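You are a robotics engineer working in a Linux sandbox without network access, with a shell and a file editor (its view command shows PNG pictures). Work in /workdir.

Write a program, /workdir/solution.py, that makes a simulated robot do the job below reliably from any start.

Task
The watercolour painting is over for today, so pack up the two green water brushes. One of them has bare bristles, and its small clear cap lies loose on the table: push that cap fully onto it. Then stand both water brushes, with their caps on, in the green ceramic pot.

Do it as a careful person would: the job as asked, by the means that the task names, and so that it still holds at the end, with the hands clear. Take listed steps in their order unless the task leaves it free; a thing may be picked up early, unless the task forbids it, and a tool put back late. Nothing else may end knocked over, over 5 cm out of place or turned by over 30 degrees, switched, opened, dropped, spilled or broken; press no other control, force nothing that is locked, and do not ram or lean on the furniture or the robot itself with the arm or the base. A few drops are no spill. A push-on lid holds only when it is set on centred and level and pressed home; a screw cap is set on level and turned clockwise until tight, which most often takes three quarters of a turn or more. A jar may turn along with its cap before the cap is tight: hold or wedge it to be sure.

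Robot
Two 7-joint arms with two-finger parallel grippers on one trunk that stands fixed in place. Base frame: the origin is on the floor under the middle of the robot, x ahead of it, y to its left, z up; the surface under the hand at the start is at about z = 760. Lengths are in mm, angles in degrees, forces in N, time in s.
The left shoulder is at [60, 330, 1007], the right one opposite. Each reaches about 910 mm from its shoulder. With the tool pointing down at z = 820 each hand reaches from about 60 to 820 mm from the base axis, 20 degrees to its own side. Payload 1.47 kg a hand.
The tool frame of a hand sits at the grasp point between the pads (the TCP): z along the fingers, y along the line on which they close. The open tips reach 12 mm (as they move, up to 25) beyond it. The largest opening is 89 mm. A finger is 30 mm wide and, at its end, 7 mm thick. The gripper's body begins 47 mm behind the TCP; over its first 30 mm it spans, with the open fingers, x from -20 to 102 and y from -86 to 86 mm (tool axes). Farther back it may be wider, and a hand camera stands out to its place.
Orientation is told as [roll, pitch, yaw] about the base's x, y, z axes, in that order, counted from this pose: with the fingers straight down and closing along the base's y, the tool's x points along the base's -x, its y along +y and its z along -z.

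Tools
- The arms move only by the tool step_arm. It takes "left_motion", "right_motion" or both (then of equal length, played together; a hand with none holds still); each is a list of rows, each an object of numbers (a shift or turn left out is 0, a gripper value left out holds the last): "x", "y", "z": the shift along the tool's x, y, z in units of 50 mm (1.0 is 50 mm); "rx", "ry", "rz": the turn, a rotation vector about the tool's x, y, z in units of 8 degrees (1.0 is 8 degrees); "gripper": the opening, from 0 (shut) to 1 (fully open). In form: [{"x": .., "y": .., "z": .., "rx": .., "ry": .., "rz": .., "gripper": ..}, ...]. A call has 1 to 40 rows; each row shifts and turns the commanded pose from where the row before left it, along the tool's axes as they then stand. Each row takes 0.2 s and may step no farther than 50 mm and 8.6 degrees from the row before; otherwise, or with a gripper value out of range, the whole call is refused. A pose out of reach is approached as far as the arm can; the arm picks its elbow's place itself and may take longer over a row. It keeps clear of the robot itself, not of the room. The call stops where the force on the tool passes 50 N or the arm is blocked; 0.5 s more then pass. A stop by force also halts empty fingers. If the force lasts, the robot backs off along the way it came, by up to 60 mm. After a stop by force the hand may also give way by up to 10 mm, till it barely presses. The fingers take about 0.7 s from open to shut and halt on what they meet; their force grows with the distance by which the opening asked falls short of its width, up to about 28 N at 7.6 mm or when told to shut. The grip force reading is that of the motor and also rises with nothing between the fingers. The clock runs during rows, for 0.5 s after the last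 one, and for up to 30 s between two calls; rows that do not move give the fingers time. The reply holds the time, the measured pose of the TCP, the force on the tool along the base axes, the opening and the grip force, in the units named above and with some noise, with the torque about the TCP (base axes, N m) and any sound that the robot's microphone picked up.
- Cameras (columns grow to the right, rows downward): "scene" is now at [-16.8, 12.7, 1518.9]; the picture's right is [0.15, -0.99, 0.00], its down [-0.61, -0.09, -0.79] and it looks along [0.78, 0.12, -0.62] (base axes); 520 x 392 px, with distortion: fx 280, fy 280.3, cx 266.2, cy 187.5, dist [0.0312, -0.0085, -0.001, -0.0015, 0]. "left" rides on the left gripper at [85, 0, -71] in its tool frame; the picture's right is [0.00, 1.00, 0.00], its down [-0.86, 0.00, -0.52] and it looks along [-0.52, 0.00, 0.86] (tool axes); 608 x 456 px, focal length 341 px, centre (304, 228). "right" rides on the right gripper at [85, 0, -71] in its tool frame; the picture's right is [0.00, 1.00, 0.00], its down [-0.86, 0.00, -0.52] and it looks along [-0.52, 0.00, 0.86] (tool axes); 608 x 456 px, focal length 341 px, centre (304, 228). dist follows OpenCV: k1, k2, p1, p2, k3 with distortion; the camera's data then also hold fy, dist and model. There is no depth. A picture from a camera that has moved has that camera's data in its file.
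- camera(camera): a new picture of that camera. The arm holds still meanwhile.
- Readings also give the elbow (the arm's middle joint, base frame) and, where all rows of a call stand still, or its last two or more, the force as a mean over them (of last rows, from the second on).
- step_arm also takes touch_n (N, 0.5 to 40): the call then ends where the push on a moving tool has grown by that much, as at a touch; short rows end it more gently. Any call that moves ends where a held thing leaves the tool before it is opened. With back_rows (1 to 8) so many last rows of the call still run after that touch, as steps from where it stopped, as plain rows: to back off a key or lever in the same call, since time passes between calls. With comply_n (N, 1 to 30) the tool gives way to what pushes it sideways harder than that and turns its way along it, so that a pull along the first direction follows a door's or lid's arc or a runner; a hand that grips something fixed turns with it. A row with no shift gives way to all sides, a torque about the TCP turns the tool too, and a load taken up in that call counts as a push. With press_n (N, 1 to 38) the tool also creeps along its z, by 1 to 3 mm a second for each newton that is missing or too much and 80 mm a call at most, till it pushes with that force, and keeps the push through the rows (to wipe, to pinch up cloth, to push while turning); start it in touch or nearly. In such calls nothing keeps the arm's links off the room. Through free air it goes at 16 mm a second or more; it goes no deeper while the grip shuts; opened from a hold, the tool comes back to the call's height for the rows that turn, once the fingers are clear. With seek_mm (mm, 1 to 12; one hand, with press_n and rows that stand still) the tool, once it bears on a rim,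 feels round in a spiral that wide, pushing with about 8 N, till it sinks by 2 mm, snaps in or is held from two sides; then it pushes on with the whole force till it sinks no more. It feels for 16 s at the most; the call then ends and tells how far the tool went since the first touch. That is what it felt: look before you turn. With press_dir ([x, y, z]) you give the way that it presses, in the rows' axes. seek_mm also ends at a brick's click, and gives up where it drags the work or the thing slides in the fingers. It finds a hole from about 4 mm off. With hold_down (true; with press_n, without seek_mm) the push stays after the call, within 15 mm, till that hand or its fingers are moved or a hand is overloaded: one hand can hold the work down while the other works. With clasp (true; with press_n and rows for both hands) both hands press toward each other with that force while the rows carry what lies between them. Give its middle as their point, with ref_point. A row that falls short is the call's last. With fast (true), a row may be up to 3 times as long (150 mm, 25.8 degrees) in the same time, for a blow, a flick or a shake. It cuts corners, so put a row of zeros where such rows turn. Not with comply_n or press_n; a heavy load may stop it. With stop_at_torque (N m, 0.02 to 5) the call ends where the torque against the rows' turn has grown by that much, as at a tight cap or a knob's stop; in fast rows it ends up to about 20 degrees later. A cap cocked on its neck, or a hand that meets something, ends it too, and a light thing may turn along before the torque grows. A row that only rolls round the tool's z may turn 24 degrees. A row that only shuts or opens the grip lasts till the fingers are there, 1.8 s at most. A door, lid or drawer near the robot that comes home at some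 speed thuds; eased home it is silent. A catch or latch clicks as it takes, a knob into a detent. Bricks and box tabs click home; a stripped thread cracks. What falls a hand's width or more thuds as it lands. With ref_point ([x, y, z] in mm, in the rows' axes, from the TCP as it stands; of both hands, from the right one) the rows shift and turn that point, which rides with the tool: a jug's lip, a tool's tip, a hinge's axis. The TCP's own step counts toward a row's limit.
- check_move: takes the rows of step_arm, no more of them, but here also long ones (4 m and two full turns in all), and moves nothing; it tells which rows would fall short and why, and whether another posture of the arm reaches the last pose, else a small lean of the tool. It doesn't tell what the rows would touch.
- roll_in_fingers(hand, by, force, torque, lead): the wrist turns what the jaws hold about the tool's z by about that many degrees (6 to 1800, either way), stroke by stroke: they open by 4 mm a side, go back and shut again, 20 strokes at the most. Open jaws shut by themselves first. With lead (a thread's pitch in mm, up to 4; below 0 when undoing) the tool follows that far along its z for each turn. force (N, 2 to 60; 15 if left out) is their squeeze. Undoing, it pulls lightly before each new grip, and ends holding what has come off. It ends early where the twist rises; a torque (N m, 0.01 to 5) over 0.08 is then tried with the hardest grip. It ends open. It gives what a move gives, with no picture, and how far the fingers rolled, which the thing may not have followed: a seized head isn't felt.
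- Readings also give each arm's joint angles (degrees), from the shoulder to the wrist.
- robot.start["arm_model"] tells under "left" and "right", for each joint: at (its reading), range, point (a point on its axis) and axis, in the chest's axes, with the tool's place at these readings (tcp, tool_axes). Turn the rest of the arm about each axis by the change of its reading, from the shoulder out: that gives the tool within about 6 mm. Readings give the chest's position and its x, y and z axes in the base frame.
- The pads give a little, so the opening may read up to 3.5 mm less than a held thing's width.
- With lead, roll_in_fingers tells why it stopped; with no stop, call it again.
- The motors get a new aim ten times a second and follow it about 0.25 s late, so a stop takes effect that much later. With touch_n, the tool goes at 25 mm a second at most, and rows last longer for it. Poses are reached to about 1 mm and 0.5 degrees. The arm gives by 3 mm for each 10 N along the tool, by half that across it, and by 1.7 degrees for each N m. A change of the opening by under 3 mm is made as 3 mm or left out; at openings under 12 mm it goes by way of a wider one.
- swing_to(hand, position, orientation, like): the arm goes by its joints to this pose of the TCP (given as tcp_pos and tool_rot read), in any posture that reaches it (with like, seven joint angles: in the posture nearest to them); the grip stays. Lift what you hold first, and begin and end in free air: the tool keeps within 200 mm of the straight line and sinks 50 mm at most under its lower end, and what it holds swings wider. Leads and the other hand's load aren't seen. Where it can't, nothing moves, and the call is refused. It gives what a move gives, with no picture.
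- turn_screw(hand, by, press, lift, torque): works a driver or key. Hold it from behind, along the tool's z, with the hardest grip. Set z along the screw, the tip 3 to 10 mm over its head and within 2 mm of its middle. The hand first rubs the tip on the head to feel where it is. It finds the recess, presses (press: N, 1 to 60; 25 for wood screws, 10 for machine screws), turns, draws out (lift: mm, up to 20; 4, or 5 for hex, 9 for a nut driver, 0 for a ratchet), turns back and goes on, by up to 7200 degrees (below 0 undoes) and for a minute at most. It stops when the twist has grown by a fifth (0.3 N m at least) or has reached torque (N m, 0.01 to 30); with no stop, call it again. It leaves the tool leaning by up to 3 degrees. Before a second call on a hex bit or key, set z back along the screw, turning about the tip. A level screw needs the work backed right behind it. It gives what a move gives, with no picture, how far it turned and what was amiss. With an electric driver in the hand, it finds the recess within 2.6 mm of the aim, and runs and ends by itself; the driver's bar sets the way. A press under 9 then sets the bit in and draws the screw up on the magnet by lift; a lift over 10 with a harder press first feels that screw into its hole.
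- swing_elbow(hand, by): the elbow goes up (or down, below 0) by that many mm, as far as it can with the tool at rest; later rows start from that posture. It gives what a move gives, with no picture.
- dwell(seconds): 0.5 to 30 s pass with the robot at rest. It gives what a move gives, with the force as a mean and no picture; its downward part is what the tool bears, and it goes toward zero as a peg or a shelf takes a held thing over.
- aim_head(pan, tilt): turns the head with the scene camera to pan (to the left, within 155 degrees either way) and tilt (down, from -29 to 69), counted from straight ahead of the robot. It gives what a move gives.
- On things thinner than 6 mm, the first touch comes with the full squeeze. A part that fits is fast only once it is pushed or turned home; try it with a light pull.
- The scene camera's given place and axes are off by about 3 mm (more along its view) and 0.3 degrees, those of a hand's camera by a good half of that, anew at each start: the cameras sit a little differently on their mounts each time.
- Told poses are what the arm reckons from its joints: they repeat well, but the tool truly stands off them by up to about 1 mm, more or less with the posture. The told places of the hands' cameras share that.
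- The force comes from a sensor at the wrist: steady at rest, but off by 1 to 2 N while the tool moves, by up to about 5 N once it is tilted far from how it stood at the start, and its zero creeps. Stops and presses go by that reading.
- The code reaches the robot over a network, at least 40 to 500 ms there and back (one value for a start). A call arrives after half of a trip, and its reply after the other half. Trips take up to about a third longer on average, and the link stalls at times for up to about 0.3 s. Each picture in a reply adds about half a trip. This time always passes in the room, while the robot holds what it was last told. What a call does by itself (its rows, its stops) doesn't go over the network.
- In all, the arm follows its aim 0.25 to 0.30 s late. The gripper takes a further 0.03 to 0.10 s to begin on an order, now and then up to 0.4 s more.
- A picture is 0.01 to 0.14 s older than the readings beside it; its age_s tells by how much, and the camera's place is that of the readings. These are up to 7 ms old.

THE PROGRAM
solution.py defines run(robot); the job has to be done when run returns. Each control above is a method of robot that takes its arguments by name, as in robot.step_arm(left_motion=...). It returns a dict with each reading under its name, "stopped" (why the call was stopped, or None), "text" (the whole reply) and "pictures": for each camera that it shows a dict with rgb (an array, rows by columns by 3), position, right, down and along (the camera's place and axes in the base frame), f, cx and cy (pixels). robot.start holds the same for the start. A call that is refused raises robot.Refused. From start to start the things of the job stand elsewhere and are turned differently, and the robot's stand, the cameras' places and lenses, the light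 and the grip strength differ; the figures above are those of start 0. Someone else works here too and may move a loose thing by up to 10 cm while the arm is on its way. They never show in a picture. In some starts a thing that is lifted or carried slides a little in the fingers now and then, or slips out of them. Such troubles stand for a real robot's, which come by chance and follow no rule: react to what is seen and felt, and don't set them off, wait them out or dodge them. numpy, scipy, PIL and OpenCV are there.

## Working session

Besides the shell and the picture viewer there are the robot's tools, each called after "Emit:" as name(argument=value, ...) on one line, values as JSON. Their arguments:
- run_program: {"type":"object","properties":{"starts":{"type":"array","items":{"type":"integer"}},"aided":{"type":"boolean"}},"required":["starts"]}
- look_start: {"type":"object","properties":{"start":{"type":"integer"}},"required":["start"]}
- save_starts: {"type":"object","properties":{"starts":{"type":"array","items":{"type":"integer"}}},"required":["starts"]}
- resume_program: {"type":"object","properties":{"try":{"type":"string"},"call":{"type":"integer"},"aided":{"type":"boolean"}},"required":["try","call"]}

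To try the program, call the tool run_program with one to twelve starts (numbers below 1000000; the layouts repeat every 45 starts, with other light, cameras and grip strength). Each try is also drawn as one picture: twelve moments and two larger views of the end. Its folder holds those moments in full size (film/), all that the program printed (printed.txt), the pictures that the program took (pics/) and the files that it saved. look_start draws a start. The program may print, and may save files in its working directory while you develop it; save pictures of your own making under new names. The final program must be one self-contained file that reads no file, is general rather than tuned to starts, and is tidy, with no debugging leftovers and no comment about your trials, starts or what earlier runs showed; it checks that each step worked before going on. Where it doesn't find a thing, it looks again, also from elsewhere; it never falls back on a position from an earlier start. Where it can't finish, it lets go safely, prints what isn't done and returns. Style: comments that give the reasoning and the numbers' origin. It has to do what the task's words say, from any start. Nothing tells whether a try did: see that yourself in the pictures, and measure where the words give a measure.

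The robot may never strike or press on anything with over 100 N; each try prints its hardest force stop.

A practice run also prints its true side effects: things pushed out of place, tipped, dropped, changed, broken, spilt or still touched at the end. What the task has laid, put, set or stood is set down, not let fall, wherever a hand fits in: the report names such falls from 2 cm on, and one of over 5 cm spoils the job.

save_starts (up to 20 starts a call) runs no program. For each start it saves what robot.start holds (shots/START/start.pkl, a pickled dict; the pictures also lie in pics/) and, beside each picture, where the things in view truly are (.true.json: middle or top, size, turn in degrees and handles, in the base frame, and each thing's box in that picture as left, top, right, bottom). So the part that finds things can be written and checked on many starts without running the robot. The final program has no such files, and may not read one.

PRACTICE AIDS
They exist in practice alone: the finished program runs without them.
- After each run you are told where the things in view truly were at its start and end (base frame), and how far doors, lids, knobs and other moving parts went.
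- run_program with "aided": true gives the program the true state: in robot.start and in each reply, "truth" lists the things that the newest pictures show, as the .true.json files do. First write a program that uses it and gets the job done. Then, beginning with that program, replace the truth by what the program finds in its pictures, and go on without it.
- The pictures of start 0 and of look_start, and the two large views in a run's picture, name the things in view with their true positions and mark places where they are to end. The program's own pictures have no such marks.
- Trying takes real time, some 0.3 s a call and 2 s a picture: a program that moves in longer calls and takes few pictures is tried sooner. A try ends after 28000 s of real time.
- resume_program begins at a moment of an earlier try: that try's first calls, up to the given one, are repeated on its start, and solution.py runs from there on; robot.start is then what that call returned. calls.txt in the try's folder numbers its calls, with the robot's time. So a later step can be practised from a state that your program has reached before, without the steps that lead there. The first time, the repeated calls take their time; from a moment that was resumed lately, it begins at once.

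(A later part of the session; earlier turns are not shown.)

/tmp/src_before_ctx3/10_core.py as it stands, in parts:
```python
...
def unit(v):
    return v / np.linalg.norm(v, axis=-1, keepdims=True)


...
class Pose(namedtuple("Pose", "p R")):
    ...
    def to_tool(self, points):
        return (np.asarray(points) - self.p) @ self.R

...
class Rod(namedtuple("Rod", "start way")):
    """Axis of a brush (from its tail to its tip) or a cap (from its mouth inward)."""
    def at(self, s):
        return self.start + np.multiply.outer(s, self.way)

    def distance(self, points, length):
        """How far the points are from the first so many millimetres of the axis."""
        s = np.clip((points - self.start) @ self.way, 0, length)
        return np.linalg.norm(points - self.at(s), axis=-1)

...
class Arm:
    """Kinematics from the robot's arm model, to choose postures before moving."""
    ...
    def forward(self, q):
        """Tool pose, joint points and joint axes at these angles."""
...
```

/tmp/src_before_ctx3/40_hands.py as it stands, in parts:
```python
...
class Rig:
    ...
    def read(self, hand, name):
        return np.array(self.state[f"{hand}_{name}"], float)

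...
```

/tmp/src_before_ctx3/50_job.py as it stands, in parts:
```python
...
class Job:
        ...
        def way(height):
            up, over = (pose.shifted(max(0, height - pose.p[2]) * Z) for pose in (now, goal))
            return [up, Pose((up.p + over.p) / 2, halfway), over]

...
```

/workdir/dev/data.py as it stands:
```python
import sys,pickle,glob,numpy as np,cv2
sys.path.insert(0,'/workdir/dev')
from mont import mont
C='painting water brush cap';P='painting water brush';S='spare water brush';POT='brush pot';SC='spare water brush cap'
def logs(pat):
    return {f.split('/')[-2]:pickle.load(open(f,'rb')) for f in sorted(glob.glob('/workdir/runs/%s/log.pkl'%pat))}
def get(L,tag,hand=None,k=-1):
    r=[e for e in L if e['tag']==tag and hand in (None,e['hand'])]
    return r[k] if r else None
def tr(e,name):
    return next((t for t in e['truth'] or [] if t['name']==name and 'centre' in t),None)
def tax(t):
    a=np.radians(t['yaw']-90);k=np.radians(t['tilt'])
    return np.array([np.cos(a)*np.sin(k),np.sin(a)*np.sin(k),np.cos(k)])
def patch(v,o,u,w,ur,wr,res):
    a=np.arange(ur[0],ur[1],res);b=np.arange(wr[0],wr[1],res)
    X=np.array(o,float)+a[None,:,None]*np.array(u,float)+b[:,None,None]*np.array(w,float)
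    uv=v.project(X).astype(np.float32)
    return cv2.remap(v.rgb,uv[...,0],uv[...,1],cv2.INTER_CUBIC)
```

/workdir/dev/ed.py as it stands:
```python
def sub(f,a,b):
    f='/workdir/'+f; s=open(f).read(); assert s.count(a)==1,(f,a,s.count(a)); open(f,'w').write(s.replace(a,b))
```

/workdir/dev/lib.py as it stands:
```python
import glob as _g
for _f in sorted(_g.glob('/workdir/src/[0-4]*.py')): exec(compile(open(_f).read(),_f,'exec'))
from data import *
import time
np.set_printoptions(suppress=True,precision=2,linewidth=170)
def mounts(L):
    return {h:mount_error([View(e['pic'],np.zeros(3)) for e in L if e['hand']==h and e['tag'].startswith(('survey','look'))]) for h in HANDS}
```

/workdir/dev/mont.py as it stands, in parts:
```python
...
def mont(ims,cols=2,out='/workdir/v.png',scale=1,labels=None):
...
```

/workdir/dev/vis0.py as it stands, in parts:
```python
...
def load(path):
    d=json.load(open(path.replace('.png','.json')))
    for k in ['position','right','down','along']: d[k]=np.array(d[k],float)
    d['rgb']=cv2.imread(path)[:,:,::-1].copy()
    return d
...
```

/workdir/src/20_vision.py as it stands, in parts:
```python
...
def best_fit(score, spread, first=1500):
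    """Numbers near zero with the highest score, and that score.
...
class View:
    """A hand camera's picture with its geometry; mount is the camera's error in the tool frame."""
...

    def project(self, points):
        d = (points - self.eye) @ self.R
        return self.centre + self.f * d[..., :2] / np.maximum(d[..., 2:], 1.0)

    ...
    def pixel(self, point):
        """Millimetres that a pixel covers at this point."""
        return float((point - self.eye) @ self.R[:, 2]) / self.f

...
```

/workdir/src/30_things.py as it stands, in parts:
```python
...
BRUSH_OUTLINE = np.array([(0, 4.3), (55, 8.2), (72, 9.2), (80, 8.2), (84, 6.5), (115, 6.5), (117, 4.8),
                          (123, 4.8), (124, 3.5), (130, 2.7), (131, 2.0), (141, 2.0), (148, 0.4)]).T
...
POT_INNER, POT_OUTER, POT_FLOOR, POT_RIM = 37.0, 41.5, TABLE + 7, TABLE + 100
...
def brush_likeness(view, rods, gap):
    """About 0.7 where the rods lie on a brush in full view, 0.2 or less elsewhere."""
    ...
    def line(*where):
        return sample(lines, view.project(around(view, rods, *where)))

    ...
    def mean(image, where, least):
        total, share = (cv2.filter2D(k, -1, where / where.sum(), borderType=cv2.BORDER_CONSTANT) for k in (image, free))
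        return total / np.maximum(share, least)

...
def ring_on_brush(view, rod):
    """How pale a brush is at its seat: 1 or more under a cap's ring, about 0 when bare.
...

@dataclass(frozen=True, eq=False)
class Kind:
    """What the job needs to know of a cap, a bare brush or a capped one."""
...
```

View /workdir/v.png

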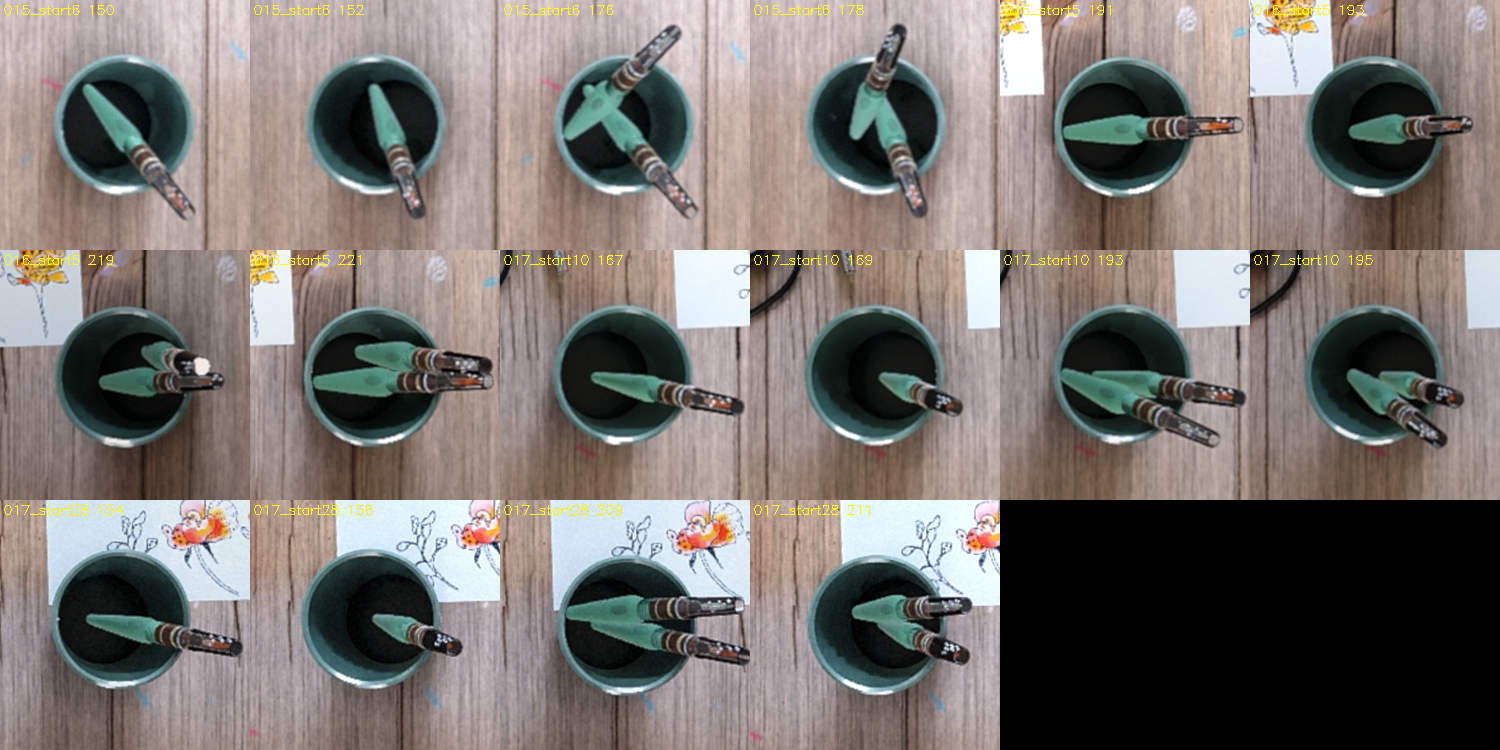

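```bash
cd /workdir/dev; cat > t21.py <<'EOF'
from lib import *
def find_standing(pair, pot):
    gaps=[1.3*v.pixel(pot) for v in pair]
    def rods(t):
        foot=np.r_[pot[:2],POT_FLOOR+1.5]+t[...,:2]@[X,Y]
        return Rod(foot,unit(pot+t[...,2:]@[X,Y]-foot))
    found=[]
    def score(t):
        r=rods(t)
        out=np.maximum(np.maximum(np.linalg.norm(t[:,:2],axis=1),np.linalg.norm(t[:,2:],axis=1))-34,0)/10
        for o,_ in found: out=out+np.maximum(11-o.distance(r.start+104*r.way,154),0)/10
        return np.mean([brush_likeness(v,r,g) for v,g in zip(pair,gaps)],0)-out
    for _ in range(3):
        b,s=best_fit(score,[33]*4,12000); found.append((rods(b),s))
    return found
for pat in ('015*','016*','017*'):
  for s,L in logs(pat).items():
    E=[e for e in L if e['stack'][:2]==['pair_over','look_into_pot']]
    for a,b in zip(E[::2],E[1::2]):
        pair=[View(e['pic'],e['mounts'][e['hand']]) for e in (a,b)]; t0=time.process_time()
        pot=max(map(find_pot,pair),key=lambda f:f[1]); f=find_standing(pair,pot[0])
        T=[t for t in (tr(b,P),tr(b,S)) if t and t['centre'][2]>800]
        print(s,b['n'],len(T),round(pot[1],2),[(round(sc,2),round(float(min(np.linalg.norm(r.at([10,140])-(np.array(t['centre'])+np.outer([-64,66],tax(t))),axis=1).max() for t in T)),1),round(min(ring_on_brush(v,r) for v in pair),1),round(max(ring_on_brush(v,r) for v in pair),1)) for r,sc in f],round(time.process_time()-t0,1))
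    E=[e for e in L if e['stack'][:2]==['pair_over','<listcomp>'] or e['stack'][:2]==['pair_over','survey']]
    for a,b in zip(E[::2],E[1::2]):
        pair=[View(e['pic'],L[-1]['mounts'][e['hand']]) for e in (a,b)]
        pot=max(map(find_pot,pair),key=lambda f:f[1])
        if pot[1]>.6: print('   empty',[round(sc,2) for r,sc in find_standing(pair,pot[0])])
EOF
python3 t21.py
```

```text
015_start6 152 1 0.79 [(0.61, 54.6, 0.9, 1.2), (0.3, 51.1, -0.2, 1.9), (0.23, 46.7, -0.3, 1.1)] 1.8
015_start6 178 2 0.72 [(0.54, 56.2, 1.2, 1.3), (0.49, 14.2, 1.1, 1.3), (0.3, 52.0, -0.1, 2.1)] 1.5
   empty [0.14, 0.12, 0.11]
   empty [0.13, 0.11, 0.1]
   empty [0.14, 0.1, 0.1]
   empty [0.12, 0.12, 0.11]
016_start5 193 1 0.85 [(0.61, 74.8, 0.9, 1.1), (0.34, 68.4, -0.8, 0.5), (0.28, 74.0, 0.1, 1.3)] 1.8
016_start5 221 2 0.73 [(0.52, 34.7, 1.2, 1.6), (0.37, 11.5, 0.9, 1.5), (0.25, 36.1, -0.2, 0.2)] 2.2
   empty [0.15, 0.13, 0.09]
   empty [0.14, 0.11, 0.1]
   empty [0.14, 0.11, 0.1]
   empty [0.13, 0.11, 0.11]
017_start10 169 1 0.83 [(0.5, 35.9, 0.8, 1.6), (0.25, 27.5, 0.1, 1.2), (0.21, 31.8, -0.0, 0.1)] 1.5
017_start10 195 2 0.73 [(0.51, 2.1, 1.3, 1.5), (0.39, 25.0, 0.1, 1.2), (0.21, 49.6, -0.0, 1.0)] 1.5
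   empty [0.13, 0.1, 0.1]
   empty [0.13, 0.12, 0.11]
   empty [0.13, 0.11, 0.11]
   empty [0.14, 0.1, 0.11]
017_start28 156 1 0.83 [(0.52, 41.4, 0.5, 1.2), (0.26, 29.6, -0.5, 0.6), (0.23, 30.7, -0.1, 1.2)] 1.5
017_start28 211 2 0.73 [(0.52, 6.3, 1.2, 1.4), (0.46, 22.0, 0.6, 1.2), (0.26, 13.7, -1.5, 0.5)] 1.5
   empty [0.16, 0.12, 0.11]
   empty [0.12, 0.11, 0.1]
   empty [0.14, 0.1, 0.1]
   empty [0.13, 0.11, 0.11]
```

```bash
cd /workdir/dev; python3 - <<'EOF'
s=open('t21.py').read()
i=s.index("for pat in")
open('t22.py','w').write(s[:i]+'''
ims=[]
for pat in ('015*','016*','017*'):
  for s,L in logs(pat).items():
    E=[e for e in L if e['stack'][:2]==['pair_over','look_into_pot']]
    for a,b in zip(E[::2],E[1::2]):
        pair=[View(e['pic'],e['mounts'][e['hand']]) for e in (a,b)]
        pot=max(map(find_pot,pair),key=lambda f:f[1]); f=find_standing(pair,pot[0])
        T=[t for t in (tr(b,P),tr(b,S)) if t and t['centre'][2]>800]
        print(s,b['n'],[(round(sc,2),round(float(min(np.linalg.norm(r.at(74)-t['centre']) for t in T)),1),round(float(np.degrees(np.arccos(r.way[2]))))) for r,sc in f],[t['tilt'] for t in T])
        v=pair[0]; c=v.project(pot[0]); im=cv2.resize(v.rgb[...,::-1],None,fx=2,fy=2,interpolation=cv2.INTER_CUBIC)
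        for (r,sc),col in zip(f,((0,0,255),(0,255,255),(255,0,255))):
            p=(v.project(r.at([0,154]))*2+.5).astype(int); cv2.line(im,tuple(p[0].tolist()),tuple(p[1].tolist()),col,1)
        ims.append(cv2.getRectSubPix(im,(300,280),tuple((c*2).tolist())))
mont(ims,4)
''')
EOF
python3 t22.py
```

```text
015_start6 152 [(0.61, 2.6, 35), (0.3, 7.9, 19), (0.23, 11.2, 14)] [34]
015_start6 178 [(0.54, 2.5, 35), (0.49, 2.3, 31), (0.3, 8.3, 19)] [34, 29]
016_start5 193 [(0.61, 2.5, 35), (0.34, 5.5, 27), (0.28, 15.5, 23)] [34]
016_start5 221 [(0.52, 1.7, 36), (0.37, 1.5, 20), (0.25, 11.6, 26)] [34, 17]
017_start10 169 [(0.5, 2.4, 24), (0.25, 9.7, 3), (0.21, 14.2, 8)] [21]
017_start10 195 [(0.51, 1.7, 33), (0.39, 5.7, 28), (0.21, 21.8, 9)] [21, 32]
017_start28 156 [(0.52, 2.4, 26), (0.26, 5.5, 11), (0.23, 11.9, 3)] [24]
017_start28 211 [(0.52, 2.5, 34), (0.46, 2.3, 26), (0.26, 4.8, 26)] [24, 33]
```

View /workdir/v.png

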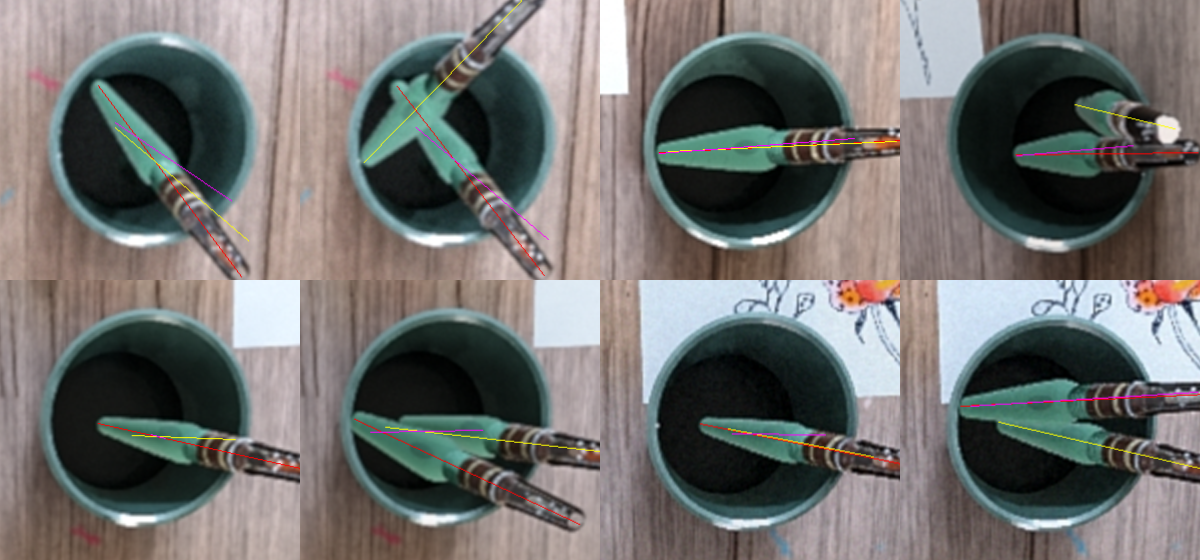

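```bash
cd /workdir/dev; sed -e 's/return np.mean(\[brush_likeness(v,r,g) for v,g in zip(pair,gaps)\],0)-out/return np.min([brush_likeness(v,r,g) for v,g in zip(pair,gaps)],0)-out/' t22.py > t23.py; python3 t23.py; cd ..; grep -h -A1 CHECK runs/01[5-8]*/trace.txt | cut -c1-260 | head -50; python3 - <<'EOF'
import sys; sys.path.insert(0,'/workdir/dev')
from lib import *
st=pickle.load(open('/workdir/shots/0/start.pkl','rb'))
a=Arm(st,'left'); print(st['arm_model']['left']['range'])
for q in ([0,30,0,28,0,60,0],[20,10,30,95,50,-40,100],[20,10,30,28,50,-40,100]):
    p,pts,_=a.forward(np.array(q,float)); print(pts[1],p.to_tool(pts[4:]).round(),np.linalg.norm(pts[5]-pts[1]))
EOF
```

```text
015_start6 152 [(0.59, 3.0, 36), (0.28, 8.2, 19), (0.22, 6.2, 30)] [34]
015_start6 178 [(0.54, 2.9, 36), (0.46, 2.4, 31), (0.29, 8.8, 18)] [34, 29]
016_start5 193 [(0.54, 2.7, 35), (0.27, 11.3, 26), (0.26, 20.1, 7)] [34]
016_start5 221 [(0.43, 1.5, 36), (0.3, 1.8, 20), (0.24, 11.8, 26)] [34, 17]
017_start10 169 [(0.41, 2.7, 25), (0.25, 9.7, 3), (0.2, 4.3, 8)] [21]
017_start10 195 [(0.47, 1.8, 33), (0.36, 7.2, 30), (0.22, 3.4, 11)] [21, 32]
017_start28 156 [(0.43, 2.1, 26), (0.25, 8.8, 3), (0.16, 5.7, 19)] [24]
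017_start28 211 [(0.41, 2.6, 33), (0.39, 3.0, 27), (0.22, 20.3, 18)] [24, 33]
[168 249] CHECK left hand would fall short: row 1, 2 (row 1: the arm is stretched; short by 25.0 mm and 0.0 degrees; another posture of the arm reaches the last pose)
[169 254] STOP stopped in row 5 (left hand): the held thing left the tool; the commanded pose is now the measured one
--
[58 119] CHECK left hand would fall short: row 1 (row 1: the arm is stretched; short by 11.0 mm and 0.0 degrees; another posture of the arm reaches the last pose)
[63 133] feel_down left early 4.0
--
[86 153] CHECK left hand would fall short: row 2, 3 (row 2: the arm is stretched; short by 17.0 mm and 7.0 degrees; another posture of the arm reaches the last pose)
[96 168] feel_down left early 1.6
--
[47 83] CHECK left hand would fall short: row 1 (row 1: the arm is stretched; short by 24.0 mm and 0.0 degrees; another posture of the arm reaches the last pose)
[50 90] park left 
--
[114 203] CHECK left hand would fall short: row 1 (row 1: the arm is stretched; short by 21.0 mm and 0.0 degrees; another posture of the arm reaches the last pose)
[115 206] TROUBLE swing_to was refused: it found no way there; nothing moved
--
[141 249] CHECK left hand would fall short: row 1 (row 1: the arm is stretched; short by 22.0 mm and 0.0 degrees; another posture of the arm reaches the last pose)
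[144 255] park left 
--
[149 267] CHECK left hand would fall short: row 3, 4 (row 3: the arm is stretched; short by 24.0 mm and 1.0 degrees; another posture of the arm reaches the last pose)
[160 282] feel_down left early 1.2
[[-175.0, 175.0], [-116.0, 118.0], [-175.0, 175.0], [-3.0, 181.0], [-175.0, 175.0], [-95.0, 178.0], [-175.0, 175.0]]
[  60.07  330.09 1007.1 ] [[ -76.    0. -247.]
 [ -76.    0. -247.]
 [  -0.    0. -150.]] 648.2105702957199
[  60.07  330.09 1007.1 ] [[  13.  -75. -247.]
 [  13.  -75. -247.]
 [  -0.    0. -150.]] 525.5569743458188
[  60.07  330.09 1007.1 ] [[  13.  -75. -247.]
 [  13.  -75. -247.]
 [  -0.    0. -150.]] 648.2133721533863
```

```bash
cd /workdir; cat > /tmp/e3.py <<'EOF'
import sys,re; sys.path.insert(0,'/workdir/dev')
from ed import sub
sub('src/20_vision.py','''    def project(self, points):''','''    def without(self, rod, outline):
        """The same picture with a thing of this outline painted out."""
        view = copy.copy(self)
        view.soft = self.soft.copy()
        for s in np.arange(0, outline[0, -1], 2.0):
            radius = np.interp(s, *outline) / self.pixel(rod.at(s)) + 1
            cv2.circle(view.soft, self.project(rod.at(s)).round().astype(int).tolist(), round(radius), (30, 30, 30), -1)
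        return view

    def project(self, points):''')
sub('src/30_things.py','''@dataclass(frozen=True, eq=False)
class Kind:''','''def find_standing(pair, pot):
    """Brushes that stand in the pot on their tails, from two pictures taken above it."""
    def rods(trials):
        """From where they stand on the floor and where they cross the plane of the rim."""
        foot = np.r_[pot[:2], POT_FLOOR] + trials[..., :2] @ [X, Y]
        return Rod(foot, unit(pot + trials[..., 2:] @ [X, Y] - foot))

    def score(trials):
        in_wall = np.linalg.norm(trials.reshape(-1, 2, 2), axis=-1).max(1) > POT_INNER - 2
        return np.mean([brush_likeness(view, rods(trials), 1.3 * view.pixel(pot)) for view in pair], 0) - in_wall

    found = []
    while len(found) < 2:
        best, value = best_fit(score, [POT_INNER - 2] * 4, 16000)
        if value < 0.23:  # an empty pot scores about 0.14, a half hidden brush over 0.3
            break
        found.append(rods(best))
        pair = [view.without(found[-1], BRUSH_OUTLINE) for view in pair]
    return found


@dataclass(frozen=True, eq=False)
class Kind:''')
EOF
python3 /tmp/e3.py; cd dev; cat > t24.py <<'EOF'
from lib import *
_bf=best_fit; V=[]
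def best_fit(*a,**k):
    r=_bf(*a,**k); V.append(round(r[1],2)); return r
find_standing.__globals__['best_fit']=best_fit
for pat in sys.argv[1:]:
  for s,L in logs(pat).items():
    E=[e for e in L if e['stack'][:2]==['pair_over','look_into_pot']]
    for a,b in zip(E[::2],E[1::2]):
        pair=[View(e['pic'],e['mounts'][e['hand']]) for e in (a,b)]
        pot=max(map(find_pot,pair),key=lambda f:f[1]); V.clear(); f=find_standing(pair,pot[0])
        T=[t for t in (tr(b,P),tr(b,S)) if t and t['centre'][2]>800]
        print(s,b['n'],len(T),V,[(round(float(min(np.linalg.norm(r.at(74)-t['centre']) for t in T)),1) if T else None,[round(ring_on_brush(v,r),1) for v in pair]) for r in f])
EOF
python3 t24.py '015*' '016*' '017*'
```

```text
015_start6 152 1 [0.59, 0.09] [(3.8, [0.9, 1.3])]
015_start6 178 2 [0.53, 0.4] [(3.4, [1.3, 1.3]), (4.0, [1.3, 0.9])]
016_start5 193 1 [0.58, 0.09] [(3.4, [1.1, 0.9])]
016_start5 221 2 [0.5, 0.41] [(3.0, [1.2, 1.6]), (3.0, [0.1, 1.5])]
017_start10 169 1 [0.5, 0.12] [(3.7, [1.6, 0.6])]
017_start10 195 2 [0.51, 0.45] [(3.5, [1.4, 1.2]), (1.8, [1.5, 1.1])]
017_start28 156 1 [0.52, 0.09] [(3.8, [1.2, 0.4])]
017_start28 211 2 [0.49, 0.49] [(3.4, [1.2, 1.5]), (3.6, [1.1, 0.5])]
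```

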